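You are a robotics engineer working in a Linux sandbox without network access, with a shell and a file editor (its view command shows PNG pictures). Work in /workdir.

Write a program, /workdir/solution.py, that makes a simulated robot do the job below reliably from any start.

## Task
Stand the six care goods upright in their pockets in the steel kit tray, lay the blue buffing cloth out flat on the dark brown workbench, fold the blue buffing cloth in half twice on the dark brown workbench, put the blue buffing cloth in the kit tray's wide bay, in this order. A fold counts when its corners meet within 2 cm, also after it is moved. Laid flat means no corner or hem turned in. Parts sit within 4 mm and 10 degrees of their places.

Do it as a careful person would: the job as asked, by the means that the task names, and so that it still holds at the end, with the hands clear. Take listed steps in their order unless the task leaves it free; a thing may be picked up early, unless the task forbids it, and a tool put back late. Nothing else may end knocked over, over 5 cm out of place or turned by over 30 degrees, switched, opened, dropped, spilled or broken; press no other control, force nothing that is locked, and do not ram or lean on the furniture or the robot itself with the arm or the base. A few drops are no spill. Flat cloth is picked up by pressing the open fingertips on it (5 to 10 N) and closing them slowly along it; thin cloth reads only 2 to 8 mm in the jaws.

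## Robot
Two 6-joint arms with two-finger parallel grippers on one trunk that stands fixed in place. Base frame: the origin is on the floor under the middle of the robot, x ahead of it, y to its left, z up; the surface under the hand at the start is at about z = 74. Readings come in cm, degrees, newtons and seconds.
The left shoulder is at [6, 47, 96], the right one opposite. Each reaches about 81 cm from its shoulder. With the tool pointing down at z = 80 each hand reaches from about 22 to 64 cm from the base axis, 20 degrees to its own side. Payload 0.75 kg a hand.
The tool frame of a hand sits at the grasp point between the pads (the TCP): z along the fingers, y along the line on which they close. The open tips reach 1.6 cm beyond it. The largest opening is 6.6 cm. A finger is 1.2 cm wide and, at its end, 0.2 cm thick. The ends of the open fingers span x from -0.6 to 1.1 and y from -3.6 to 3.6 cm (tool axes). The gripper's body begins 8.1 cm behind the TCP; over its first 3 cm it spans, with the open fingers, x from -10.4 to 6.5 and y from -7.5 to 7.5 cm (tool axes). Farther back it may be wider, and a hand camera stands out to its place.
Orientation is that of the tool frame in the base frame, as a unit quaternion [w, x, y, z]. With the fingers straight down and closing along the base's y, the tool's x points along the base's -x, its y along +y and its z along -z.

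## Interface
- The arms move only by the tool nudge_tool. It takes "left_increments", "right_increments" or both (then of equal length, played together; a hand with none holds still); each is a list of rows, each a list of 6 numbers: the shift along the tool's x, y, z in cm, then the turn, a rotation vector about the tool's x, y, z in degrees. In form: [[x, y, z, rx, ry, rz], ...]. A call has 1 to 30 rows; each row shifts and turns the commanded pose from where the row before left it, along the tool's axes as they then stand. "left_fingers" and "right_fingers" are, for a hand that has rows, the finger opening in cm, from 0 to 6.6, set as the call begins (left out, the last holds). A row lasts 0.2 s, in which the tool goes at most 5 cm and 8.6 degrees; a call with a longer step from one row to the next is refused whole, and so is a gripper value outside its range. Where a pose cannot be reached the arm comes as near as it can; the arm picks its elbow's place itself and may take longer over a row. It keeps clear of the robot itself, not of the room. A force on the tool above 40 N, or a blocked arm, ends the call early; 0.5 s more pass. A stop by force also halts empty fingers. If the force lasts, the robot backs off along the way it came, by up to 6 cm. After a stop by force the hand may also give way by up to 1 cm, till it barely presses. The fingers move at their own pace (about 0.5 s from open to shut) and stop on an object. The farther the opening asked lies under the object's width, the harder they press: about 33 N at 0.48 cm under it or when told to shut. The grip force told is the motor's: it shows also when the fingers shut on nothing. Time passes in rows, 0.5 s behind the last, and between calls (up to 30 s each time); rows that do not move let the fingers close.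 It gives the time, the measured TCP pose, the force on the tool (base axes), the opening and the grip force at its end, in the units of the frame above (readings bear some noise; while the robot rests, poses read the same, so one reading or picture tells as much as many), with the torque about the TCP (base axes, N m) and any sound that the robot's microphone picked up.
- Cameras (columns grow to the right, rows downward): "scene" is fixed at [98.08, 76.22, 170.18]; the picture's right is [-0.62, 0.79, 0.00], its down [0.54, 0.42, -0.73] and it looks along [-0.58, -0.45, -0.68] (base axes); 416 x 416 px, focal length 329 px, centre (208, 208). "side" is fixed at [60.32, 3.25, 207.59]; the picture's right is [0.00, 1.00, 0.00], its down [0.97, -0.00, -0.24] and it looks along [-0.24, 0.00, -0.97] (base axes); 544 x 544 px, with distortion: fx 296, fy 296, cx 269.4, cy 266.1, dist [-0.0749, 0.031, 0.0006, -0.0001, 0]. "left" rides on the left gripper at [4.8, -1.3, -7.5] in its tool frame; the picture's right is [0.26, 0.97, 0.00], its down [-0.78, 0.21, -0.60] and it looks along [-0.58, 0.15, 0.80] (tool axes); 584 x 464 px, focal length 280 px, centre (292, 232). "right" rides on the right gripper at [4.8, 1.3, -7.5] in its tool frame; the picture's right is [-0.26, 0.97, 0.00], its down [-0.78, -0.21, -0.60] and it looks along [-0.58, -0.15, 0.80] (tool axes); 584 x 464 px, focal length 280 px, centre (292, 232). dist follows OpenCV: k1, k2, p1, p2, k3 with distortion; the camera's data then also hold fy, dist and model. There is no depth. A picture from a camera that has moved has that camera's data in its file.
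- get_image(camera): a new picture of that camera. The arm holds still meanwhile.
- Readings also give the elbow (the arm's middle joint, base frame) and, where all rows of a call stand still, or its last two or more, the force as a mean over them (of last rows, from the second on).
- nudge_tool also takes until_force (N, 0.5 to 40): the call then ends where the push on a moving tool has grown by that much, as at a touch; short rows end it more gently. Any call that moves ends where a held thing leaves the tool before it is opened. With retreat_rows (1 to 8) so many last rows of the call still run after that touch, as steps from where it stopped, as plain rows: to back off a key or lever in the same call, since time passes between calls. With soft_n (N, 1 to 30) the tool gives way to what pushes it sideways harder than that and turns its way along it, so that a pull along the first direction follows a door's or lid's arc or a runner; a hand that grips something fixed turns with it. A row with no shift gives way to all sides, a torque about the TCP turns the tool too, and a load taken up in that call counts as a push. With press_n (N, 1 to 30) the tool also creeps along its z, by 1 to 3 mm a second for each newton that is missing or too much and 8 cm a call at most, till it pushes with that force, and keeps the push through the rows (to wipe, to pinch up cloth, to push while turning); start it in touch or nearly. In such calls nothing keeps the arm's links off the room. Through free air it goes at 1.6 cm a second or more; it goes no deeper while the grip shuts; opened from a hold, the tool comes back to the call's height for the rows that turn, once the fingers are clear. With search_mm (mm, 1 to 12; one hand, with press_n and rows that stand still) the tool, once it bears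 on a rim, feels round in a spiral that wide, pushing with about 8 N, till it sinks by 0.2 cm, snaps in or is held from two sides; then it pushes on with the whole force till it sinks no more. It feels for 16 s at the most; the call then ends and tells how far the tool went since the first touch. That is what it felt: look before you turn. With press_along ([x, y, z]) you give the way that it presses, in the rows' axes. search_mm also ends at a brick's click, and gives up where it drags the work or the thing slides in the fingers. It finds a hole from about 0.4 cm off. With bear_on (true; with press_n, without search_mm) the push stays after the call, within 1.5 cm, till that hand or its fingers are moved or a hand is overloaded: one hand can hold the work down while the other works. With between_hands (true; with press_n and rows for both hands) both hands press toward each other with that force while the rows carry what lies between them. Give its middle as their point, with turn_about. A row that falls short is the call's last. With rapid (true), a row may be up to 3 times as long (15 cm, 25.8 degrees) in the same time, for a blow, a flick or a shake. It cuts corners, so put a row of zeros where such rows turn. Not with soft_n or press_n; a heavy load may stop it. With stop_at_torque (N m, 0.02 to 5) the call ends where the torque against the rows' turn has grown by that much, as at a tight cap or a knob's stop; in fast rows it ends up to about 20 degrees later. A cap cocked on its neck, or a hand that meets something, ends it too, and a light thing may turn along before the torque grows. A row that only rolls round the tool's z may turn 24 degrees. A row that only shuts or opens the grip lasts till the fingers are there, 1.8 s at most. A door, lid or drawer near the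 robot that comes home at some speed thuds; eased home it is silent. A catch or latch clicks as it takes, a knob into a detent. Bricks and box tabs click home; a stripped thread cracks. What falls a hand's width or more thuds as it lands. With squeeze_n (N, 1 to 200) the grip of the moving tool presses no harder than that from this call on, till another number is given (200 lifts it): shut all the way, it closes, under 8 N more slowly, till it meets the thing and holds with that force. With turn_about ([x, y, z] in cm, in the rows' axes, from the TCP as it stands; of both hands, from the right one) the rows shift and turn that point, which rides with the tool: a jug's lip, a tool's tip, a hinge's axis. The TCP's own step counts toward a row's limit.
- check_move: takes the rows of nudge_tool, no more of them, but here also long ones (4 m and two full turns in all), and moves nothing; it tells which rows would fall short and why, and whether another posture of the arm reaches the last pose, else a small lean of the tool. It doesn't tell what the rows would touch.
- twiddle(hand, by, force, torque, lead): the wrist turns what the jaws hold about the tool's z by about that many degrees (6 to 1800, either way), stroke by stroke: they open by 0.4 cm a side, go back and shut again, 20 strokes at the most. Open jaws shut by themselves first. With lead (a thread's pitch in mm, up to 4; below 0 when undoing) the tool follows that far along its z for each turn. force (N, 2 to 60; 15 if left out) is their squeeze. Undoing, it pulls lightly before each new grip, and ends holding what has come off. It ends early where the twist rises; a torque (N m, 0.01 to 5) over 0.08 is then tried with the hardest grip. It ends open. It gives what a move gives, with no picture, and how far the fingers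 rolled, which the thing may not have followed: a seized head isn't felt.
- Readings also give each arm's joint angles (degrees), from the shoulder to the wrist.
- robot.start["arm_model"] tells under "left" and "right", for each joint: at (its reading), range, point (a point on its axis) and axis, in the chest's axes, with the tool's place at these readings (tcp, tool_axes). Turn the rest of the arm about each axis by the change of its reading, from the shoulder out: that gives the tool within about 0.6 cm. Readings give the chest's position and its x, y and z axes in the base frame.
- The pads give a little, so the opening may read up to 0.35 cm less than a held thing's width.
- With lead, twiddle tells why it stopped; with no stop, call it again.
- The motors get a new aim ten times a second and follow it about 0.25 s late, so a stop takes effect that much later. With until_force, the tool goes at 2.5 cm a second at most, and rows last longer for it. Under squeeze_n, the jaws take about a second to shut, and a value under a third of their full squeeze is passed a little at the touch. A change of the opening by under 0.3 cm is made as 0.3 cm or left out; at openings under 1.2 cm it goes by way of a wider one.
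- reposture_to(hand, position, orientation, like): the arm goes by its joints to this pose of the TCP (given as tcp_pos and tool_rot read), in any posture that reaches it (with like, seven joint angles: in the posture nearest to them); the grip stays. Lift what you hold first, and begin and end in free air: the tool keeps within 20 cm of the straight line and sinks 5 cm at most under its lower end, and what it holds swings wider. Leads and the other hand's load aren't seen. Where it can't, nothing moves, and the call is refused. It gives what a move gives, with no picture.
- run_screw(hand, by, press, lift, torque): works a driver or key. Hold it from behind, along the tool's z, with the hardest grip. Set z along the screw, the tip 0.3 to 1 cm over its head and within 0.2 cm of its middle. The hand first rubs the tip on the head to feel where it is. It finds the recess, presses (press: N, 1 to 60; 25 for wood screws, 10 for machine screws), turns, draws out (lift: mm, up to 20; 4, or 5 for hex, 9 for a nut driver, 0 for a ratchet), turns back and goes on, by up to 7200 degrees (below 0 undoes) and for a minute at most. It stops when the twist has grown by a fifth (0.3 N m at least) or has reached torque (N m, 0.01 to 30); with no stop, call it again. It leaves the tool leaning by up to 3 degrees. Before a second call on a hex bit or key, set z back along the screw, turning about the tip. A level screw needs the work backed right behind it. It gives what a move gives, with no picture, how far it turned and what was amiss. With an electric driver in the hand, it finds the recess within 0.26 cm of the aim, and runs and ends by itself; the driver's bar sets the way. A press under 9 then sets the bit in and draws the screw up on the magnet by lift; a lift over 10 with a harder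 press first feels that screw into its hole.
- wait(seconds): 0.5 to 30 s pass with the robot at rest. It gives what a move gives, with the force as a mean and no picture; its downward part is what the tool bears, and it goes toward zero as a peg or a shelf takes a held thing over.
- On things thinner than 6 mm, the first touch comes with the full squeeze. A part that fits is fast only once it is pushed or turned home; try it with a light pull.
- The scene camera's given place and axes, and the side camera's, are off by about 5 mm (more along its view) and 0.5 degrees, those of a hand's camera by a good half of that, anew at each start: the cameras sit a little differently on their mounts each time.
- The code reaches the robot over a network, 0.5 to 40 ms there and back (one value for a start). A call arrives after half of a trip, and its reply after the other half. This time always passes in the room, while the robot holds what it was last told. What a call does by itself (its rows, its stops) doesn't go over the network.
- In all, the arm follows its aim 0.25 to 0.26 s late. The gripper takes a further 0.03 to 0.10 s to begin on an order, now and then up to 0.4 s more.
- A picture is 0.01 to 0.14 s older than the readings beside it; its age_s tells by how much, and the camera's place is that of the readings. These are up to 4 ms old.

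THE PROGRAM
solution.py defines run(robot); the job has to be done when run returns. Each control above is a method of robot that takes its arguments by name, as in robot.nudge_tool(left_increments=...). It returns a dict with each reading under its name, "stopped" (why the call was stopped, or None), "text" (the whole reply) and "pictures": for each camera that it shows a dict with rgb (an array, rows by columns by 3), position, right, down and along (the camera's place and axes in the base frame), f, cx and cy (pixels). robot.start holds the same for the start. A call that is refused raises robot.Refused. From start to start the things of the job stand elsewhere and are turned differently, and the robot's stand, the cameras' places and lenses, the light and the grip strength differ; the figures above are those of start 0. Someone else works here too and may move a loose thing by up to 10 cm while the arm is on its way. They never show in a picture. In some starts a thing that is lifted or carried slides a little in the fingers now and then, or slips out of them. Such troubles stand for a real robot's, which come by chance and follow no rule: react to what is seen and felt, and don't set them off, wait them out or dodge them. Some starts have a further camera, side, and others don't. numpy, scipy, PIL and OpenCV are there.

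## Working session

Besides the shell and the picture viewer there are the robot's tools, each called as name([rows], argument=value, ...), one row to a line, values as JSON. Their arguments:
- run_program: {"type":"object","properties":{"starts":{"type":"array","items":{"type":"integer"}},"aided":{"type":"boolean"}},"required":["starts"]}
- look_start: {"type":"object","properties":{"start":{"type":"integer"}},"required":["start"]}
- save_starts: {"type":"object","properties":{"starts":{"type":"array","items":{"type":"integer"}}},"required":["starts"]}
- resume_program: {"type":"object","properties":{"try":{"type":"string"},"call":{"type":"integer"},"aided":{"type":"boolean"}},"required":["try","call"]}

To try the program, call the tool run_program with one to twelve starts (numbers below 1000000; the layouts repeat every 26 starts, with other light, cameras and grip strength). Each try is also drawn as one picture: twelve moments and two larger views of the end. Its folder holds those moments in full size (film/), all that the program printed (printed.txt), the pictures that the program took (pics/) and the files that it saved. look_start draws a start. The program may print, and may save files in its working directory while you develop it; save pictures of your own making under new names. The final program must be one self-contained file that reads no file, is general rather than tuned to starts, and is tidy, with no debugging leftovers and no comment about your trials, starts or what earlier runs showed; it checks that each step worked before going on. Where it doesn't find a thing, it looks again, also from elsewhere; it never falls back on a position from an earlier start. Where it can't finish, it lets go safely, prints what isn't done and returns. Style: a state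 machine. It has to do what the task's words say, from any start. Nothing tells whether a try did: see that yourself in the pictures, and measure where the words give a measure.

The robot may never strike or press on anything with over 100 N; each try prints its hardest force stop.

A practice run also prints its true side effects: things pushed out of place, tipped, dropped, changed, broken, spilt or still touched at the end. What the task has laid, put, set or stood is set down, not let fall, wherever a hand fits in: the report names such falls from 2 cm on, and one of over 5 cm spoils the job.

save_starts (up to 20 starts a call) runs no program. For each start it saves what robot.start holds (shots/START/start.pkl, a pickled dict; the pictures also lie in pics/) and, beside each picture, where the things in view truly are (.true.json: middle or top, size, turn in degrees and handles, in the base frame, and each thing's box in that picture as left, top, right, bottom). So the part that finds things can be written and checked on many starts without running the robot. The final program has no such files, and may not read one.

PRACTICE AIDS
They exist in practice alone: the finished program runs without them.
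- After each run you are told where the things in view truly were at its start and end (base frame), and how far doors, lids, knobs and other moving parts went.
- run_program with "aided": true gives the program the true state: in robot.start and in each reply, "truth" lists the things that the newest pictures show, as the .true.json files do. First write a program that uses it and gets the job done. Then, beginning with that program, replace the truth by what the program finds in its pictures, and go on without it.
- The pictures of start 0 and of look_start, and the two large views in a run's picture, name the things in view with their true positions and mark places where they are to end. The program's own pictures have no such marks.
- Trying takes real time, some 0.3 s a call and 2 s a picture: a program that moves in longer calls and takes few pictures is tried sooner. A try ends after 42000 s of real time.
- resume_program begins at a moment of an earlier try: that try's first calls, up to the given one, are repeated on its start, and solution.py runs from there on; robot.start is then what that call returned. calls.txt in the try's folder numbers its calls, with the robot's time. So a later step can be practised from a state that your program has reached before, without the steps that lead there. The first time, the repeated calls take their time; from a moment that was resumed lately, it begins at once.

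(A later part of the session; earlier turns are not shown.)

```bash
cd /workdir && cat src/j_job.py
```

```text
# ---------------------------------------------------------------- the job

# x, y, z, heading of the camera, lean
SURVEY_POSES = ((42, 20, 106, -25, 20), (40, 50, 106, 10, 20), (40, 8, 108, -90, 10), (34, 8, 108, -150, -15))
MORE_SURVEY_POSES = ((50, 35, 104, 0, 10), (36, 50, 106, -90, 0), (40, 20, 106, 90, 0), (36, 30, 106, 180, -10))
RIGHT_POSES = ((40, -12, 104, 45, 0), (36, -25, 102, -40, -10), (40, -14, 102, 140, 0), (44, -4, 100, 30, 30),
               (34, -18, 106, -110, 0))


class Machine:
    """A state machine. Each state is a method that returns the next one; after trouble, `recover` names it."""

    def __init__(self):
        self.attempts = collections.Counter()

    def run(self, state):
        while state:
            try:
                state = state()
            except Exception as trouble:
                print("Trouble in step '%s': %s" % (state.__name__, trouble))
                state = self.recover(state)

    def attempt(self, what, limit):
        """Count a try at something; false once it has been tried too often."""
        self.attempts[what] += 1
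        return self.attempts[what] <= limit


class Job(Machine):
    """Gets to know the bench and the arms, and stands the goods in their pockets."""

    def __init__(self, robot):
        super().__init__()
        self.body = Body(robot)
        self.left, self.right = self.body.arms
        self.calibration = self.world = self.grain = self.blank = None
        self.transfer = self.held = None

    def visit(self, arm, poses):
        """Look from those of the poses, all high above the bench, that are in reach."""
        views = []
        for x, y, z, yaw, lean in poses:
            q = arm.joints_for(Pose([x, y, z], pointing_down(yaw, lean)), np.zeros(6))
            if q is not None:
                self.body.travel(arm, q, fingers=OPEN)
                views.append(self.body.look(arm))
        return views

    # getting to know the bench and the arms

    def wake(self):
        for arm in self.body.arms:
            self.body.synchronise(arm)
        return self.find_tray

    @staticmethod
    def calibrated(arm):
        return arm.mount is not arm.given_mount

    def guess_tray(self):
        """The tray's rough place by the fixed cameras, or by the left hand's if they do not show it well."""
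        for arm in self.body.arms:
            self.body.park(arm)
        guesses = [search_tray(self.body.picture(camera)) for camera in self.body.fixed_cameras]
        if max(score for score, _ in guesses) < 0.3 or not self.attempt("tray by the fixed cameras", 2):
            self.attempts["tray by the fixed cameras"] = 0
            guesses = [search_tray(view) for view in self.visit(self.left, MORE_SURVEY_POSES)]
        return max(guesses, key=lambda guess: guess[0])[1]

    def find_tray(self):
        for arm in self.body.arms:
            arm.errors[:] = 0
        self.calibration = Calibration(self.body.arms, self.guess_tray())
        return self.calibrate_left

    def calibrate_left(self):
        """Learn the left arm's faults from how it sees the tray from several sides."""
        arm, calibration = self.left, self.calibration
        self.blank = self.body.look(arm)
        views, options, good = [self.blank], calibration.viewpoints(arm, self.blank), 0
        while good < 5:
            if not options or len(views) > good + 3:
                raise Trouble("the tray is not where it was seen")
            q, _ = options.pop(int(np.argmax([calibration.gain(arm, *option) for option in options])))
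            self.body.travel(arm, q, fingers=OPEN)
            views.append(self.body.look(arm))
            align_view(views[-1], calibration.tray)
            share, information = fit_view(views[-1], calibration.tray)
            good += share > 0.7 and calibration.add(arm, views[-1], information)
        arm.mount = fit_mount(arm, views)
        self.world = World(calibration.tray)
        return self.survey

    def calibrate_right(self):
        """Learn the right arm's faults from the bench's mottle, as the left hand's camera charted it."""
        arm = self.right
        self.body.park(self.left)
        views, good = self.visit(arm, RIGHT_POSES), 0
        for view in views:
            view.pose = arm.camera_at(view.q)[0]
            matches, information = fit_to_bench(view, self.grain)
            good += matches >= 12 and self.calibration.add(arm, view, information, of_tray=False)
        if good < 3:
            raise Trouble("the right hand's camera does not know the bench again")
        arm.mount = fit_mount(arm, views)
        self.body.park(arm)
        return self.choose

    def locate_tray(self):
        """Look at the whole tray with the empty left hand, and find it anew if it has been moved. Returns the view."""
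        arm, world = self.left, self.world
        self.body.park(self.right)
        for tries in range(4):
            places = list(itertools.islice(arm.viewpoints(world.tray.apply([STRIP / 2, 0, FOAM]), (28, 33, 38), 87), 8))
            if not places:
                break
            self.body.travel(arm, places[tries * 3 % len(places)], fingers=OPEN)
            view = self.body.look(arm)
            world.tray_touched()
            if world.track_tray(view):
                return view
            world.move_tray(search_tray(view, world.tray.p[:2] - 34, world.tray.p[:2] + 34)[1])
            world.tray_touched(3)
            if world.track_tray(view):
                return view
            world.move_tray(self.guess_tray())
        raise Trouble("the tray is not found")

    # the goods

    def seated(self, view, pocket):
        """How well a view shows a good standing in its pocket, from 0 to 1."""
        thing = self.world.in_pocket(pocket)
        miss = thing.pose.twist_to(thing.fit(view, np.eye(3), (0.2, 0.2, 0.4, 2, 2, 2), 0.5).pose)
        P('  seated', pocket, '%.2f %.2f' % (thing.score, thing.sharpness), miss)
        return thing.score * (norm(miss[:2]) < 0.7 and miss[2] < 0.6 and norm(miss[3:5]) < 9)

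    def occupant(self, views, pocket):
        """The good that the views show at a pocket: seated in it, or loose and caught on its edge; or None."""
        world, thing = self.world, self.world.in_pocket(pocket, True)
        views = [world.unblocked(view, thing) for view in views]
        views = [view for view in views if view.shows(view.project(thing.points[thing.points[:, 2] > FOAM])).mean() > 0.5][:3]
        scores = [self.seated(view, pocket) for view in views]
        if views and min(scores) < 0.8:
            for view in views:
                tilted = caught(thing, view)
                rivals = [tilted.at(tilted.pose).fit(other, np.eye(3), (0.2, 0.2, 0.4, 2, 2, 2), 0.5).score for other in views]
                P('  caught', np.round(rivals, 2), thing.pose.twist_to(tilted.pose))
                if tilted.pose.R[2, 2] < 0.985 and np.mean(rivals) > max(np.mean(scores) + 0.1, 0.6):
                    return Thing(thing.kind, tilted.pose)
        least = 0.3 if any(other.pocket == pocket and other.checked for other in world.things) else 0.62
        return thing if max(scores, default=0) > least else None

    def identify(self, views):
        """Work out from the views which goods stand in their pockets and where the others are."""
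        world = self.world
        world.things = list(filter(None, [self.occupant(views, pocket) for pocket in range(len(POCKETS))]))
        for name, kind in KINDS.items():
            placed = [thing for thing in world.things if thing.kind is kind]
            lacking, loose = sum(pocket[0] == name for pocket in POCKETS) - len(placed), []
            for upright in (True, False):
                if sum(thing.score > 0.8 for thing in loose) < lacking:
                    for level, view in itertools.product((BENCH, FLOOR, FOAM), views):
                        loose += spot(view, kind, lambda p: world.on_bench(p) and world.level_at(p) == level, level, upright)
                    loose = distinct([thing for thing in loose if thing.score > 0.6
                                      and all(norm(thing.middle - other.middle) > 3 for other in placed)], views)
            world.things += loose[:lacking]

    def survey(self):
        """Find the tray and all the goods, in their pockets or not."""
        views = [self.locate_tray()] + self.visit(self.left, SURVEY_POSES)
        if self.grain is None:
            grains = [bench_grain(view) for view in views]
            self.grain = sum(grain for grain, _ in grains) / np.maximum(sum(bare for _, bare in grains), 1)
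        self.identify(views)
        if len(self.world.things) < len(POCKETS):
            views += self.visit(self.left, MORE_SURVEY_POSES)
            self.identify(views)
        self.world.chart(views)
        for t in self.world.things: P(t.kind.name, t.pocket, round(t.score, 2), t.middle, round(heading(t.pose.R[:, 0])), t.upright)  #D
        return self.choose if self.calibrated(self.right) else self.calibrate_right

    def choose(self):
        loose = [thing for thing in self.world.things if thing.pocket is None and self.attempts[thing.kind.name] < 14]
        self.transfer = plan_next(self.world, self.body.arms, loose)
        if self.transfer is None:
            done = sum(thing.pocket is not None for thing in self.world.things) == len(POCKETS)
            return None if done or not self.attempt("look for more goods", 2) else self.survey
        self.attempts[self.transfer.thing.kind.name] += 1
        t = self.transfer; P('PLAN', t.thing.kind.name, t.arm.side, 'lean', t.lean, 'askew', t.askew, 'width', t.width, 'pocket', t.pocket, t.thing.middle, '->', t.target.p, 'cost %.1f' % t.cost)  #D
        return self.approach

    def approach(self):
        """Bring the open hand near the thing and look at it closely."""
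        transfer, body = self.transfer, self.body
        arm, thing = transfer.arm, transfer.thing
        body.park(body.other(arm))
        body.rise(arm)
        body.travel(arm, transfer.viewpoint(self.blank), 85, transfer.wide)
        view = body.look(arm)
        before = thing.pose  #D
        others = spot(view, thing.kind, lambda p: norm(p - thing.middle) < 4, thing.points[:, 2].min(), thing.upright)
        thing.refit(view)
        P('  close look %.2f' % thing.score, before.twist_to(thing.pose), [round(o.score, 2) for o in others])
        if others and others[0].score > max(thing.score + 0.03, 0.7):
            thing.pose = others[0].pose
            return self.choose
        if thing.score < 0.55:
            raise Trouble("the %s is not where it was seen" % thing.kind.name)
        if any(arm.joints_for(tool, transfer.joints) is None for tool in transfer.way_in()):
            return self.choose
        return self.grip

    def grip(self):
        """Lower the fingers round the thing, shut them and lift it a little."""
        transfer, body = self.transfer, self.body
        arm, thing = transfer.arm, transfer.thing
        high, standoff, tool = transfer.way_in()
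        body.travel(arm, arm.joints_for(high, transfer.joints), 85)
        body.move(arm, [standoff], 2.0)
        body.settle([arm], 0.4)
        view = body.look(arm)
        P('  standoff %.2f %.2f' % (view.shows(view.project(thing.points)).mean(), thing.agreement(view)))
        if view.shows(view.project(thing.points)).mean() > 0.5 and thing.agreement(view) < 0.35:
            raise Trouble("the %s is not under the hand" % thing.kind.name)
        body.move(arm, [tool], 1.0)
        before = thing.pose  #D
        thing.fit(body.look(arm), np.eye(3), (1, 1, 0.2, 0.3, 0.3, 5 * bool(thing.kind.symmetry) + 0.1), 0.6)
        P('  at grasp %.2f %.2f' % (thing.score, thing.sharpness), before.twist_to(thing.pose), 'tool miss', arm.tool.twist_to(thing.pose @ transfer.approach))
        if thing.score < 0.45:
            raise Trouble("the %s is not between the fingers" % thing.kind.name)
        tool = thing.pose @ transfer.approach
        if norm(arm.tool.p - tool.p) > 0.3 and arm.joints_for(tool) is not None:
            body.move(arm, [tool], 0.6, free=False)
            body.settle([arm], 0.3)
        body.fingers([arm], 0.0, squeeze_n=thing.kind.squeeze)
        P('  gripped', arm.opening, arm.grip, arm.tool.twist_to(tool))
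        if not transfer.width - 0.6 < arm.opening < transfer.width + 0.5 + abs(transfer.askew) / 20:
            raise Trouble("the fingers did not close on the %s" % thing.kind.name)
        if transfer.askew:
            thing.pose = resting(thing.kind, about_z(transfer.askew) @ thing.pose.R, thing.middle[:2]).pose
            return self.release
        self.held = transfer.grasp.inverse()
        body.move(arm, [arm.tool_at(arm.goal).shifted(3.0 * UP)], 1.0, free=False)
        self.look_at_held()
        return self.carry

    def holds(self):
        return self.held is not None and self.transfer.arm.opening > self.transfer.width - 0.7

    def look_at_held(self, pocket=None):
        """Measure how the thing sits in the fingers, also with its foot in a pocket; returns the view."""
        arm, kind = self.transfer.arm, self.transfer.thing.kind
        if not self.holds():
            raise Trouble("the %s has left the fingers" % kind.name)
        view, tool = self.body.look(arm), arm.tool
        thing = Thing(kind, None, pocket).at(tool @ self.held).refit_held(view, tool)
        before = self.held  #D
        if thing.score > 0.45:
            self.held = tool.inverse() @ thing.pose
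        LOG[-1]['held'] = (kind.name, thing.pose.p, thing.pose.R)
        P('  held %.2f %.2f' % (thing.score, thing.sharpness), before.twist_to(self.held), arm.opening)
        view.hide(thing.points, 5)
        return view

    def carry(self):
        transfer = self.transfer
        arm = transfer.arm
        end = (transfer.target @ self.held.inverse()).shifted((3.6 if transfer.pocket is not None else 2.0) * UP)
        joints = arm.line(transfer.path(self.world, arm.tool_at(arm.goal), end, self.held), 2.2)
        if joints is None:
            high = arm.joints_for(end.shifted(6 * UP), np.zeros(6))
            if high is None:
                raise Trouble("the %s hand cannot carry the %s there" % (arm.side, transfer.thing.kind.name))
            self.body.rise(arm, 90)
            self.body.travel(arm, high, 90)
            self.body.move(arm, [end], 2.0)
        else:
            self.body.follow({arm: joints})
        return self.set_down if transfer.pocket is None else self.seat

    def set_down(self):
        """Stand the held thing on the bench."""
        transfer, body = self.transfer, self.body
        arm, kind = transfer.arm, transfer.thing.kind
        self.look_at_held()
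        tool = transfer.target @ self.held.inverse()
        if self.world.gaps(tool.apply(gripper_cloud(transfer.width)), transfer.thing).min() < -0.5:
            raise Trouble("the %s has swung round in the fingers" % kind.name)
        body.move(arm, [tool.shifted(1.0 * UP)], 1.2)
        body.settle([arm], 0.3)
        body.move(arm, [tool.shifted(-0.35 * UP)], 0.4, free=False)
        transfer.thing.pose = resting(kind, transfer.target.R, (arm.tool @ self.held).apply(kind.middle)[:2]).pose
        P('  set down', (arm.tool @ self.held).p, arm.force)
        return self.release

    def seat(self):
        """Line the held thing up over its pocket by sight and ease it in, a corner first.

        Where it catches on the edge, it leans away from there, and the next try goes a little that way."""
        transfer, body, world = self.transfer, self.body, self.world
        arm, place = transfer.arm, world.tray.inverse() @ transfer.target
        tool_for = lambda pose: seat @ pose.shifted(aside) @ self.held.inverse()
        straight = lambda height: tool_for(Pose(height * UP, np.eye(3)))
        height = lambda: seat.local((arm.tool @ self.held).p)[2]
        lean = lambda: flat((seat.inverse() @ arm.tool @ self.held).R[:, 2])
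        seat, aside = transfer.target, np.zeros(3)
        for tries in range(5):
            world.tray_touched(1.0 if tries else 0.5)
            sighting = world.track_tray(self.look_at_held())
            for rise in (7, 12):
                if (not sighting or sighting[1] > 0.12) and arm.joints_for(straight(rise)) is not None:
                    body.move(arm, [straight(rise)], 2.0)
                    sighting = world.track_tray(self.look_at_held()) or sighting
            if not sighting:
                raise Trouble("the tray is not where it was seen")
            seat, transfer.target = sighting[0] @ place, world.tray @ place
            entries = transfer.entries(world, self.held)
            if not entries:
                break
            above, *inward = entries[tries // 2 % len(entries)]
            body.move(arm, [tool_for(above.shifted(0.8 * UP))], 1.6)
            body.move(arm, [tool_for(above)], 0.5)
            sighting = world.track_tray(self.look_at_held()) or sighting
            seat = sighting[0] @ place
            P('  ABOVE', len(entries), turn_of(above.R), (seat.inverse() @ arm.tool @ self.held).twist_to(above), 'doubt %.2f' % sighting[1])
            body.move(arm, [tool_for(inward[0])], 0.3, free=False)
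            P('  DIP', (seat.inverse() @ arm.tool @ self.held).twist_to(inward[0]), arm.force)
            body.move(arm, [tool_for(pose) for pose in inward[1:]], 0.35, free=False)
            self.look_at_held(transfer.pocket)
            P('  UPRIGHT', (seat.inverse() @ arm.tool @ self.held).twist_to(inward[-1]), arm.force)
            if height() < 1.55 and norm(lean()) < 0.17:
                lowest = max(0.05, FOAM + 0.1 - straight(0).apply(finger_points(1, 0))[:, 2].min())
                body.move(arm, [straight(0.7), straight(min(lowest, 0.7))], 0.4, free=False)
                P('  HOME %.2f' % lowest, (seat.inverse() @ arm.tool @ self.held).p, arm.force)
                self.look_at_held(transfer.pocket)
                if height() < lowest + 0.7 and norm(lean()) < 0.17:
                    transfer.thing.pose, transfer.thing.pocket = transfer.target, transfer.pocket
                    return self.release
            if norm(lean()) > 0.12:
                aside = np.clip(aside + 0.22 * unit(lean()), -0.4, 0.4)
            body.move(arm, [arm.tool_at(arm.goal).shifted(2.4 * UP)], 0.6, free=False)
        raise Trouble("the %s does not go into its pocket" % transfer.thing.kind.name)

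    def release(self):
        """Let go and back off; what was put in a pocket is checked."""
        transfer, body = self.transfer, self.body
        arm = transfer.arm
        body.fingers([arm], transfer.wide if transfer.pocket is None else transfer.loose)
        self.held = None
        body.move(arm, [transfer.standoff(arm.tool_at(arm.goal))], 1.2, free=False)
        body.rise(arm)
        if transfer.pocket is not None:
            body.fingers([arm], OPEN)
            close = body.look(arm)
            views = (close, self.locate_tray())
            P('  TRUE', [(t['centre'], t['yaw'], t['tilt']) for t in true(transfer.thing.kind.name)], self.world.tray.p)
            found = self.occupant(views, transfer.pocket)
            if found is None:
                raise Trouble("the %s does not sit in its pocket" % transfer.thing.kind.name)
            self.world.things[self.world.things.index(transfer.thing)] = found
        return self.choose

    def put_aside(self):
        """Stand the held thing somewhere on the bench, or else lay it there, to be taken anew."""
        transfer = copy.copy(self.transfer)
        arm = transfer.arm
        foot = (arm.tool @ self.held).apply(transfer.thing.kind.points)[:, 2].min()
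        self.body.move(arm, [arm.tool_at(arm.goal).shifted(max(RIM + 0.4 - foot, 0) * UP)], 0.8, free=False)
        self.look_at_held()
        transfer.thing.pose, transfer.joints = arm.tool @ self.held, arm.goal
        transfer.grasp = transfer.approach = self.held.inverse()
        R = transfer.thing.pose.R
        for posture in (np.eye(3), turn(np.degrees(np.arcsin(R[2, 2])) * unit(np.cross(UP, R[:, 2]))) @ R):
            plan = plan_standing(self.world, [transfer], posture, self.left.shoulder[:2])
            if plan:
                self.transfer = plan
                return self.carry
        return self.let_down

    def let_down(self):
        """Lower the held thing onto whatever is under it."""
        transfer, held, self.held = self.transfer, self.held, None
        tool = transfer.arm.tool_at(transfer.arm.goal)
        points = tool.apply(np.vstack([gripper_cloud(transfer.width), held.apply(transfer.thing.kind.points)]))
        depth = next(depth for depth in itertools.count(0, 0.3) if self.world.gaps(points - depth * UP, transfer.thing).min() < 0.3)
        self.body.move(transfer.arm, [tool.shifted(-depth * UP)], 1.0, free=False)
        return self.back_off

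    # when a step fails

    def recover(self, state):
        going_on = self.attempt("trouble", 30)
        if self.holds():
            return self.put_aside if going_on and state != self.put_aside else self.let_down
        return self.back_off if going_on else None

    def let_go(self):
        """Open the hand that worked last, and lift both hands clear."""
        self.held = None
        for arm in self.body.arms:
            if arm.tool.p[2] < 90 and self.transfer and arm is self.transfer.arm:
                self.body.fingers([arm], max(arm.opening, self.transfer.loose))
            self.body.rise(arm)

    def back_off(self):
        self.let_go()
        return self.survey if self.world else self.find_tray

    def withdraw(self):
        self.let_go()
        for arm in self.body.arms:
            self.body.park(arm)

    def undone(self):
        filled = [thing.pocket for thing in self.world.things] if self.world else []
        return ["stand the %s in its pocket" % pocket[0] for number, pocket in enumerate(POCKETS) if number not in filled]
```

```bash
cd /workdir && sed -n 1,135p src/e_goods.py; ls -d runs/*start96*; cat sim.py
```

```text
# ---------------------------------------------------------------- the goods

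PAD = vec(0.35, 0.0, 0.6)


def block_points(half_x, half_y, low, high, radius):
    """A box with rounded edges."""
    bulges = [unit(v) for v in box_points((0, 1), (0, 1), (0, 1))[1:]]
    core = vec(half_x, half_y, (high - low) / 2) - radius
    return np.array([signs * (core + radius * bulge) + (low + high) / 2 * UP
                     for signs in box_points((-1, 1), (-1, 1), (-1, 1)) for bulge in bulges])


def round_points(*rings):
    """A turned shape from (radius, height) rings."""
    return np.array([radius * direction(angle) + z * UP for radius, z in rings for angle in range(0, 360, 10)])


def solid_distances(points, half, round_about_z=False):
    """Signed distances from a box or cylinder about the origin."""
    beyond = np.abs(points) - half
    if round_about_z:
        beyond = np.column_stack([np.hypot(points[:, 0], points[:, 1]) - half[0], beyond[:, 2]])
    return np.linalg.norm(np.maximum(beyond, 0), axis=1) + np.minimum(beyond.max(1), 0)


class Kind:
    """A sort of good: convex coloured parts stacked along z from its foot."""

    def __init__(self, name, size, grips, symmetry, key, parts, squeeze=32):
        self.name, self.size, self.symmetry, self.key, self.parts = name, vec(*size), symmetry, key, parts
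        self.squeeze = squeeze
        self.grip, self.high_grip = grips
        self.points = np.vstack([points for _, points in parts])
        self.middle = size[2] / 2 * UP

    def postures(self, upright):
        """The ways it can rest on the bench."""
        if upright:
            return [about_z(yaw) for yaw in range(0, self.symmetry or 1, 15)]
        tips = [(0, 90, 0)] + [(90, 0, 0)] * (self.symmetry == 180) + [(180, 0, 0)] * (self.name in ("jar", "brush"))
        return [about_z(yaw) @ turn(tip) for tip in tips for yaw in range(0, 360, 20)]


KINDS = {kind.name: kind for kind in (
    Kind("brush", (5.6, 1.6, 5.0), (3.3, 3.4), 180, "cream",
         [("wood", block_points(2.8, 0.8, 0, 3.5, 0.25)), ("cream", block_points(2.55, 0.62, 3.5, 5.0, 0.02))]),
    Kind("block", (5.0, 2.8, 4.6), (3.4, 3.8), 180, "pink", [("pink", block_points(2.5, 1.4, 0, 4.6, 0.35))]),
    Kind("jar", (4.9, 4.9, 4.0), (3.35, 3.45), 0, "yellow",
         [("yellow", round_points((2.31, 0), (2.41, 0.1), (2.41, 2.9))), (None, round_points((2.45, 2.9), (2.45, 3.98))),
          ("yellow", round_points((2.0, 4.0)))]),
    Kind("bar", (2.2, 2.2, 6.2), (4.7, 5.3), 90, "green", [("green", block_points(1.1, 1.1, 0, 6.2, 0.2))]),
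    Kind("bottle", (3.2, 3.2, 8.8), (4.4, 5.6), 0, "red",
         [("white", round_points((1.3, 0), (1.51, 0.09), (1.6, 0.3), (1.6, 2.6))),
          ("red", round_points((1.6, 2.6), (1.6, 5.6))), ("white", round_points((1.6, 5.6), (1.6, 6.15), (0.8, 7.1))),
          ("red", round_points((1.07, 7.3), (1.07, 8.7), (0.97, 8.8)))], squeeze=22))}


class Thing:
    """One good at a pose; `pocket` is the number of the pocket that it stands in, `checked` once it was seen there."""

    def __init__(self, kind, pose, pocket=None, checked=False):
        self.kind, self.pose, self.pocket, self.checked = kind, pose, pocket, checked
        self.score, self.sharpness, self.sunk = 0.0, 0.0, FOAM - FLOOR

    @property
    def middle(self):
        return self.pose.apply(self.kind.middle)

    @property
    def points(self):
        return self.pose.apply(self.kind.points)

    @property
    def upright(self):
        return self.pose.R[2, 2] > 0.9

    def at(self, pose):
        """A thing like it at another pose; in a pocket, the foam hides it up to the height that it has `sunk`."""
        thing = Thing(self.kind, pose, self.pocket)
        thing.sunk = FOAM - pose.p[2]
        return thing

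    def distances(self, points):
        """How far each point is from its body."""
        return solid_distances(self.pose.local(points) - self.kind.middle, self.kind.size / 2, not self.kind.symmetry)

    def drawn(self, view):
        """Its parts as the camera sees them, the farthest first: colour, outline corners (own frame) and their pixels."""
        eye = self.pose.local(view.pose.p)[2]
        drawn = []
        for colour, points in sorted(self.kind.parts, key=lambda part: -abs(part[1][:, 2].mean() - eye)
                                     + np.ptp(part[1][:, 2]) / 2):
            if self.pocket is not None:
                points = np.maximum(points, (-9, -9, self.sunk))
            pixels = view.project(self.pose.apply(points))
            hull = cv2.convexHull(pixels.astype(np.float32), returnPoints=False)[:, 0]
            drawn.append((colour, points[hull], pixels[hull]))
        return drawn

    def agreement(self, view):
        """How well its colours fill its outline and end there, from 0 to 1."""
        drawn = self.drawn(view)
        corners = np.vstack([pixels for _, _, pixels in drawn])
        margin = int(3 + 0.08 * np.ptp(corners, axis=0).max())
        low, high = (np.clip(edge, 0, view.size).astype(int) for edge in (corners.min(0) - margin, corners.max(0) + margin))
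        if (high - low < 3).any():
            return 0.0
        window = np.s_[low[1]:high[1], low[0]:high[0]]
        labels = np.zeros((high - low)[::-1], np.uint8)
        for number, (_, _, pixels) in enumerate(drawn, 1):
            cv2.fillConvexPoly(labels, np.round((pixels - low) * 16).astype(np.int32), number, shift=4)
        shown = view.hidden[window] == 0
        ring = (cv2.dilate(labels, np.ones((2 * margin + 1,) * 2, np.uint8)) > 0) & (labels == 0) & shown
        area = matched = 0.0
        for number, (colour, _, _) in enumerate(drawn, 1):
            if colour:
                inside = (labels == number) & shown
                area += inside.sum()
                matched += view.likeness(colour)[window][inside].sum()
        spilled = sum(view.likeness(colour)[window][ring].sum() for colour in {part[0] for part in drawn} - {None, "white"})
        return float(matched / max(area + spilled, 0.25 * cv2.contourArea(cv2.convexHull(corners.astype(np.float32))), 1))

    def edges(self, view, reach):
        """Points of its outline (own frame), and where and across which normal the picture shows each."""
        drawn, found = self.drawn(view), []
        for number, (colour, corners, pixels) in enumerate(drawn):
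            if colour is None or len(corners) < 3:
                continue
            sides = np.roll(pixels, -1, 0) - pixels
            lengths = np.linalg.norm(sides, axis=1) + 1e-9
            places = np.interp(np.linspace(0, lengths.sum(), int(np.clip(lengths.sum() / 3, 24, 90)), endpoint=False),
                               np.append(0, np.cumsum(lengths)), np.arange(len(lengths) + 1))
runs/182_start96
# offline run of the cloth states: exact arms, drawn pictures, scripted cloth
import sys,os,json,glob,traceback,types
args=sys.argv[1:]; os.makedirs('/tmp/sim%d'%os.getpid(),exist_ok=True); os.chdir('/tmp/sim%d'%os.getpid())
for _f in sorted(glob.glob('/workdir/src/[a-z]_*.py'))+['/workdir/src/dev3.py']: exec(compile(open(_f).read(),_f,'exec'))
Chart.polygon=lambda self,points:cv2.fillPoly(np.zeros(self.shape,np.uint8),[np.round(self.cells(points)*16).astype(np.int32)],1,shift=4)
class Fake: start={}; Refused=KeyError
Spy(Fake()); KEEP.clear(); VERBOSE='-v' in args; LINES=[]
def P(*a):
    t=' '.join(map(str,a))
    if VERBOSE or t.startswith(('FOLD','STOW','DRAG',' plan','PULL','TROUBLE','  why','END','BAY')): print(t[:230])
SHOW=lambda j:None; EXTRA=lambda *a:None
def truth(n):
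    th={}
    for f in glob.glob('/workdir/shots/%d/pics/*.true.json'%n):
        for t in json.load(open(f))['things']: th[t['name']]=t
    return th
TEX=Chart((0,-120),(110,90),0.2); S=types.SimpleNamespace()
def rect(frame,a,b): return frame.apply(np.array([(-a,-b,0),(a,-b,0),(a,b,0),(-a,b,0)])/2)
def paint():
    im=np.full(TEX.shape+(3,),(150,150,135),np.uint8); T=Pose(S.table,np.eye(3))
    for poly,col in ((rect(T,72,158),(59,55,54)),(rect(T.shifted(vec(25,-9.2,0)),36,27.5),(170,100,60)),(rect(T.shifted(vec(-3,-38,0)),15,15),(150,135,50)),(rect(S.tray,26.8,24.6),(170,170,170)),(S.cloth,(55,85,130))):
        im[TEX.polygon(poly)>0]=col
    S.im=im
def picture(self,cam):
    a=self.left if cam=='left' else self.right; pose=a.camera_at(a.q)[0]; SPY[0].n+=1
    pic=dict(rgb=np.zeros((464,584,3),np.uint8),position=pose.p,right=pose.R[:,0],down=pose.R[:,1],along=pose.R[:,2],f=280,cx=292,cy=232)
    pts=vec(25,-20,BENCH+0.2)+np.array([(0,0,0),(1,0,0),(1,1,0),(0,1,0)])*5; K=np.array([[280,0,291.5],[0,280,231.5],[0,0,1]])
    H=K@pose.R.T@np.column_stack([vec(0.2,0,0),vec(0,0.2,0),vec(*TEX.low,BENCH+0.2)-pose.p])
    pic['rgb']=cv2.warpPerspective(S.im,H,(584,464)); return View(pic)
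def send(self,rows,fingers=None,**o):
    SPY[0].n+=1; SPY[0].clock+=0.5+0.2*max(map(len,rows.values()))
    for a,r in rows.items():
        assert all(norm(x[:3])<=5 and norm(x[3:])<=8.6 for x in r),('row too long',max(norm(x[:3]) for x in r),max(norm(x[3:]) for x in r))
        a.q=a.goal.copy()
        if fingers is not None: a.opening=max(fingers,0.37)
    g=arms_apart({a:a.q for a in self.arms})
    if g<1: print('ARMS MEET %.1f'%g)
Body.send=send; Body.picture=picture; Body.wait=lambda s,t:None; Arm.learn_give=lambda s,m:None; Job.locate_tray=lambda s:(s.body.park(s.right),s.body.travel(s.left,next(s.left.viewpoints(s.world.tray.apply([0,0,FOAM]),(28,33,38),87))))
_expect=ClothJob.expect
def expect(s,lay,*a): S.lay=lay; _expect(s,lay,*a)
ClothJob.expect=expect
_let=Hands.let_go
def let_go(s,carry,o):
    _let(s,carry,o); l=S.lay; w=l.way
    if l.hang==26:
        S.cloth=rect(l.frame,WIDTH,LENGTH); S.hems+=1
        if S.hems==1:
            a,b=WIDTH/2,LENGTH/2; S.cloth=l.frame.apply(np.array([(-a,-b,0),(a-4,-b,0),(a,4-b,0),(a,b-4,0),(a-4,b,0),(-a,b,0)])*vec(w,1,1))
    elif l.hang==14.5: S.cloth=rect(l.frame,WIDTH/2,LENGTH)
    elif l.hang==22: S.cloth=l.frame.apply(np.array([(11.7,24.2,0),(-11.7,6.55,0),(-6.6,0,0),(-11.7,-6.55,0),(11.7,-24.2,0)])*vec(w,1,1))
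    else: S.cloth=l.frame.apply(np.array([(21,0,0),(5,11,0),(-23,0,0),(5,-11,0)])*vec(w,1,1))
    paint()
Hands.let_go=let_go
_att=ClothJob.attempt
ClothJob.attempt=lambda s,w,l:_att(s,w,min(l,5))
World.chart_rim=lambda s,v:setattr(s,'to_bin',s.to_bin+1.5)
Sheet.alignment=lambda s,a,b,p=4:0.8
Hands.stretch=lambda s,c,step,most:most-2.7
_ld=Hands.lay_down
def lay_down(s,arm,*a):
    _ld(s,arm,*a)
    S.cloth=rect(S.lay.frame@Pose((0,LENGTH/4,0),np.eye(3)),WIDTH/2,LENGTH/2) if arm.side=='right' else rect(S.tray@Pose((BAY,0,BENCH),np.eye(3)),WIDTH/2,LENGTH/2); paint()
Hands.lay_down=lay_down
Sheet.layer_corners=lambda s,c,*a:[c,c]
Sheet.creased_on_line=lambda *a:True
Sheet.turned_in=lambda s,c,w:(c,((s.outline-c)@unit(w.sum(0))).min())
LOG.append({}); OPT.clear(); Body.look=_look
_dr=ClothJob.drag
def drag(s):
    e0=s.expected.mean(0); o=s.open_end.copy(); r=_dr(s)
    if r==s.inspect: S.cloth=s.expected.mean(0)+(S.cloth-e0)@about_z(heading(s.open_end)-heading(o)).T; paint()
    return r
ClothJob.drag=drag
TABLES={(55,-35.5):(4,6,7,10,11,13,14,16,17,22,25),(60,-30.5):(0,1,2,20),(60,-20.5):(9,),(60,-10.5):(3,8,12,15,18,19,21,23),(65,-10.5):(5,),(50,-40.5):(24,)}
V['way']=int(os.environ.get('W',-1))
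for n in [int(a) for a in args if a!='-v']:
    S.hems=0; th=truth(n); t=th['steel kit tray']; S.tray=level_frame(*t['centre'][:2],t['yaw']).shifted(vec(0,float(os.environ.get('D',0)),0)); S.table=next(vec(*k,BENCH) for k,v in TABLES.items() if n in v)
    S.cloth=np.array(th['blue buffing cloth']['corners']); m=S.cloth.mean(0); S.cloth=m+(S.cloth-m)*1.1; paint()
    with open('/workdir/runs/014_start1/ck_277.pkl','rb') as fh: pickle.load(fh); job=Loader(fh).load()
    job.calibration=types.SimpleNamespace(touch=lambda *a:None); w=job.world; w.cramped=[]; w.move_tray(S.tray); pts=BENCH_CHART.points(BENCH); col=sample(S.im,TEX.cells(pts))
    w.bare=col[...,0]==59; w.to_bin=distance_chart((col[...,0]==170)&(col[...,1]==100))-2.5; w.to_cloth=distance_chart(col[...,2]==130)
    print('== layout',n,'tray',S.tray.p[:2],round(t['yaw']),'table',S.table[:2]); SPY[0].n=SPY[0].clock=0; t0=time.time()
    c=ClothJob(job)
    try: c.run(c.chart_bench); print('END',c.done,dict(c.attempts),'calls',SPY[0].n,'sim %.0f'%SPY[0].clock,'cpu %.0f'%(time.time()-t0))
    except Exception: print(traceback.format_exc()[-900:])
```

```bash
cd /workdir && grep -n "PLAN\|TROUBLE\|caught\|TRUE\|^\[[0-9 s]*\] bar\|END" runs/182_start96/out.txt | cut -c1-230 | head -60; sed -n '/^def caught/,/^def /p' src/e_goods.py; grep -n "POCKETS" -A4 src/d_tray.py | head -12
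```

```text
4:[29 59s]   caught [0. 0.] [  0.     0.     0.11   0.75 -11.98   0.  ]
5:[29 59s]   caught [0. 0.] [  0.     0.     0.11   0.75 -11.98   0.  ]
8:[29 59s]   caught [0. 0.] [  0.     0.     0.22   0.75 -11.98   0.  ]
9:[29 59s]   caught [0. 0.] [  0.     0.     0.22   0.75 -11.98   0.  ]
11:[29 59s]   caught [0.] [  0.     0.     0.48   0.75 -11.98   0.  ]
13:[29 59s]   caught [0.] [  0.     0.     0.19   0.75 -11.98   0.  ]
15:[29 59s]   caught [0.35] [  0.39  -0.08   0.51  14.21 -17.29   0.68]
19:[29 59s] bar None 0.88 [66.02 57.23 77.1 ] -6 True
20:[29 59s] bar None 0.89 [69.1  62.15 77.1 ] 64 True
22:[41 94s] PLAN brush left lean 10 askew 0 width 1.6 pocket 0 [61.73 24.48 76.49] -> [50.07 50.61 74.4 ] cost 7.2
39:[71 131s]   TRUE [([49.2, 51.1, 76.9], 93.0, 0)] [40.95 40.44  0.  ]
42:[71 131s]   caught [0.89 0.56] [-0.09  0.22 -0.3   1.82 -0.72 -0.53]
43:[71 131s]   caught [0.9  0.58] [  0.29   0.02   0.73   0.92 -12.53   0.26]
44:[71 131s] PLAN bar left lean 10 askew 0 width 2.2 pocket 4 [66.02 57.23 77.1 ] -> [41.66 48.23 74.4 ] cost 1.6
61:[101 162s]   TRUE [([68.2, 62.6, 77.1], 155.0, 0), ([40.8, 48.7, 77.5], 4.0, 0)] [40.93 40.51  0.  ]
64:[101 162s] PLAN bottle left lean 0 askew 0 width 3.2 pocket 5 [60.09 44.23 78.4 ] -> [30.77 49.5  74.4 ] cost 0.1
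81:[130 192s]   TRUE [([30.1, 49.8, 78.8], -3.0, 0)] [40.96 40.56  0.  ]
84:[130 192s] PLAN bar left lean 25 askew 0 width 2.2 pocket None [69.1  62.15 77.1 ] -> [54. 63. 74.] cost 2.4
92:[154 215s] PLAN bar left lean 0 askew 0 width 2.2 pocket 3 [53.97 62.91 77.1 ] -> [41.42 52.17 74.4 ] cost 0.4
109:[186 249s]   TRUE [([40.6, 52.8, 77.5], -176.0, 0), ([40.7, 48.9, 77.5], 5.0, 0)] [40.84 40.68  0.  ]
112:[186 249s] PLAN block left lean 35 askew 0 width 2.8 pocket None [73.31 45.74 76.3 ] -> [54. 63. 74.] cost 3.2
120:[207 272s] PLAN block left lean 0 askew 0 width 5.0 pocket 1 [54.26 62.95 76.3 ] -> [45.71 50.67 74.4 ] cost 6.2
137:[237 301s]   TRUE [([44.8, 51.0, 76.7], -86.0, 0)] [40.7  40.73  0.  ]
140:[237 301s] PLAN jar left lean 30 askew 0 width 4.9 pocket None [69.3  22.75 76.  ] -> [52. 21. 74.] cost 2.6
148:[259 324s] PLAN jar left lean 0 askew 0 width 4.9 pocket 2 [52.18 20.71 76.  ] -> [35.91 50.06 74.4 ] cost 5.9
150:[261 326s] TROUBLE approach the jar is not where it was seen
154:[273 341s]   caught [0.58 0.65] [  0.41   0.17   0.97   4.33 -14.86   1.67]
155:[273 341s]   caught [0.57 0.65] [ 0.17  0.09  1.    1.32 -9.84  0.31]
159:[273 341s]   caught [0.] [  0.     0.     0.48   0.85 -11.97   0.  ]
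164:[273 341s] bar 4 0.0 [41.34 48.52 77.5 ] -86 True
167:[273 341s] bar None 0.82 [40.89 52.22 79.5 ] 6 True
168:[273 341s] PLAN jar left lean 0 askew 0 width 4.9 pocket 2 [52.23 20.71 76.  ] -> [35.89 50.04 74.4 ] cost 6.1
185:[305 376s]   TRUE [([35.0, 50.3, 76.4], -46.0, 0)] [40.59 40.67  0.  ]
188:[305 376s]   caught [0.91 0.77] [-0.09  0.04  0.11 -0.44 -0.62  0.04]
189:[305 376s]   caught [0.91 0.8 ] [ 0.2   0.04 -0.26 -1.25 -4.36 -0.26]
190:[305 376s] PLAN bar left lean 0 askew 0 width 2.2 pocket 3 [40.89 52.22 79.5 ] -> [40.92 52.27 74.4 ] cost 1.4
192:[307 380s] PLAN bar left lean 0 askew 0 width 2.2 pocket 3 [41.41 48.26 79.5 ] -> [40.92 52.27 74.4 ] cost 1.5
200:[322 390s] TROUBLE carry stopped in row 1 (left hand): the held thing left the tool; the commanded pose is now the measured one
204:[335 406s]   caught [0.57 0.66] [  0.4    0.11   0.98   5.7  -14.44   2.45]
205:[335 406s]   caught [0.57 0.65] [ 0.1   0.06  1.15  2.97 -9.56  0.23]
209:[335 406s]   caught [0.79] [ 0.09  0.11 -0.19 -0.63 -0.8  -0.58]
212:[335 406s]   caught [0.22] [  0.     0.     1.18 -14.35 -16.68  -0.  ]
217:[335 406s] bar 3 0.0 [40.79 52.24 77.5 ] -86 True
219:[335 406s] bar None 0.94 [39.57 43.6  75.51] -70 False
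223:[345 426s]   caught [0.57 0.66] [  0.27   0.09   0.78   2.06 -12.24   0.11]
224:[345 426s]   caught [0.57 0.66] [ 0.09  0.03  1.    1.22 -9.69  0.18]
228:[345 426s]   caught [0.79] [ 0.07  0.14 -0.24 -0.04 -1.69 -0.5 ]
231:[345 426s]   caught [0.22] [  0.     0.     1.18 -14.32 -16.7    0.  ]
236:[345 426s] bar 3 0.0 [40.85 52.24 77.5 ] -86 True
238:[345 426s] bar None 0.94 [39.57 43.57 75.5 ] -74 False
242:[355 446s]   caught [0.59 0.67] [  0.27   0.03   0.75   1.58 -12.11   0.12]
243:[355 446s]   caught [0.58 0.66] [ 0.13  0.06  0.93  2.17 -9.35  0.14]
247:[355 446s]   caught [0.8] [ 0.14  0.21 -0.26  0.55 -2.44 -0.21]
250:[355 446s]   caught [0.22] [  0.     0.     1.18 -14.31 -16.71  -0.  ]
255:[355 446s] bar 3 0.0 [40.86 52.24 77.5 ] -86 True
257:[355 446s] bar None 0.94 [39.59 43.6  75.5 ] -67 False
261:[379 502s] TRUE decide open 0.18 top 80.7 [[41.3, 3.5, 0.1], [51.0, 4.6, 0.1], [43.5, 3.4, 4.4], [27.1, 16.2, 0.2]] gaps [ 4.8  8.7  9.8 19.1 21.2 26.6] level 26.6
275:[402 547s] TRUE decide open 0.37 top 77.1 [[62.3, 10.9, 0.1], [65.0, 30.1, 1.2], [48.8, 2.9, 0.1], [40.9, -5.7, 0.1]] gaps [11.7 15.7 19.4 27.1 31.7 43.2] level 43.2
298:[439 606s] TRUE decide open 0.54 top 77.7 [[33.3, -3.8, 0.1], [53.8, 17.5, 0.3], [49.6, -17.5, 0.1], [53.0, -25.9, 0.1]] gaps [ 9.1 21.3 29.6 29.6 35.3 43.4] level 43.4
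324:[487 685s] TRUE decide open 0.76 top 77.3 [[23.4, 16.3, 0.1], [52.8, 13.3, 0.3], [42.6, -24.3, 0.1], [25.4, -18.8, 0.1]] gaps [18.1 29.6 35.2 39.  42.2 44.9] level 44.9
def caught(thing, view):
    """A seated thing as it fits a view best if it is tilted, with one side of its foot raised."""
    guesses = []
    for tilt, way, rise in itertools.product((12, 22), range(0, 360, 45), (0, 0.7)):
        R = turn(tilt * direction(way))
        guesses.append(thing.at(thing.pose @ Pose((rise - (thing.kind.points @ R[2]).min()) * UP, R)))
    return max(guesses, key=lambda guess: guess.agreement(view)).fit(view, np.eye(3), (0.2, 0.2, 0.4, 6, 6, 2), 0.5)


def spot(view, kind, within, level=BENCH, upright=True):
9:POCKETS = (("brush", vec(STRIP, 9.755), (2.92, 0.92)), ("block", vec(STRIP, 5.53), (2.62, 1.52)),
10-           ("jar", vec(STRIP, -4.117), (2.52,)), ("bar", vec(STRIP - 1.91, 1.21), (1.22, 1.22)),
11-           ("bar", vec(STRIP + 1.91, 1.21), (1.22, 1.22)), ("bottle", vec(STRIP, -9.545), (1.72,)))
12-
13-
--
26:    for _, middle, half in POCKETS:
27-        if len(half) == 1:
28-            for angle in np.linspace(0, 360, int(18 * half[0]), endpoint=False):
29-                rows.append((np.append(middle, FOAM) + half[0] * direction(angle), -direction(angle), False))
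30-        else:
```

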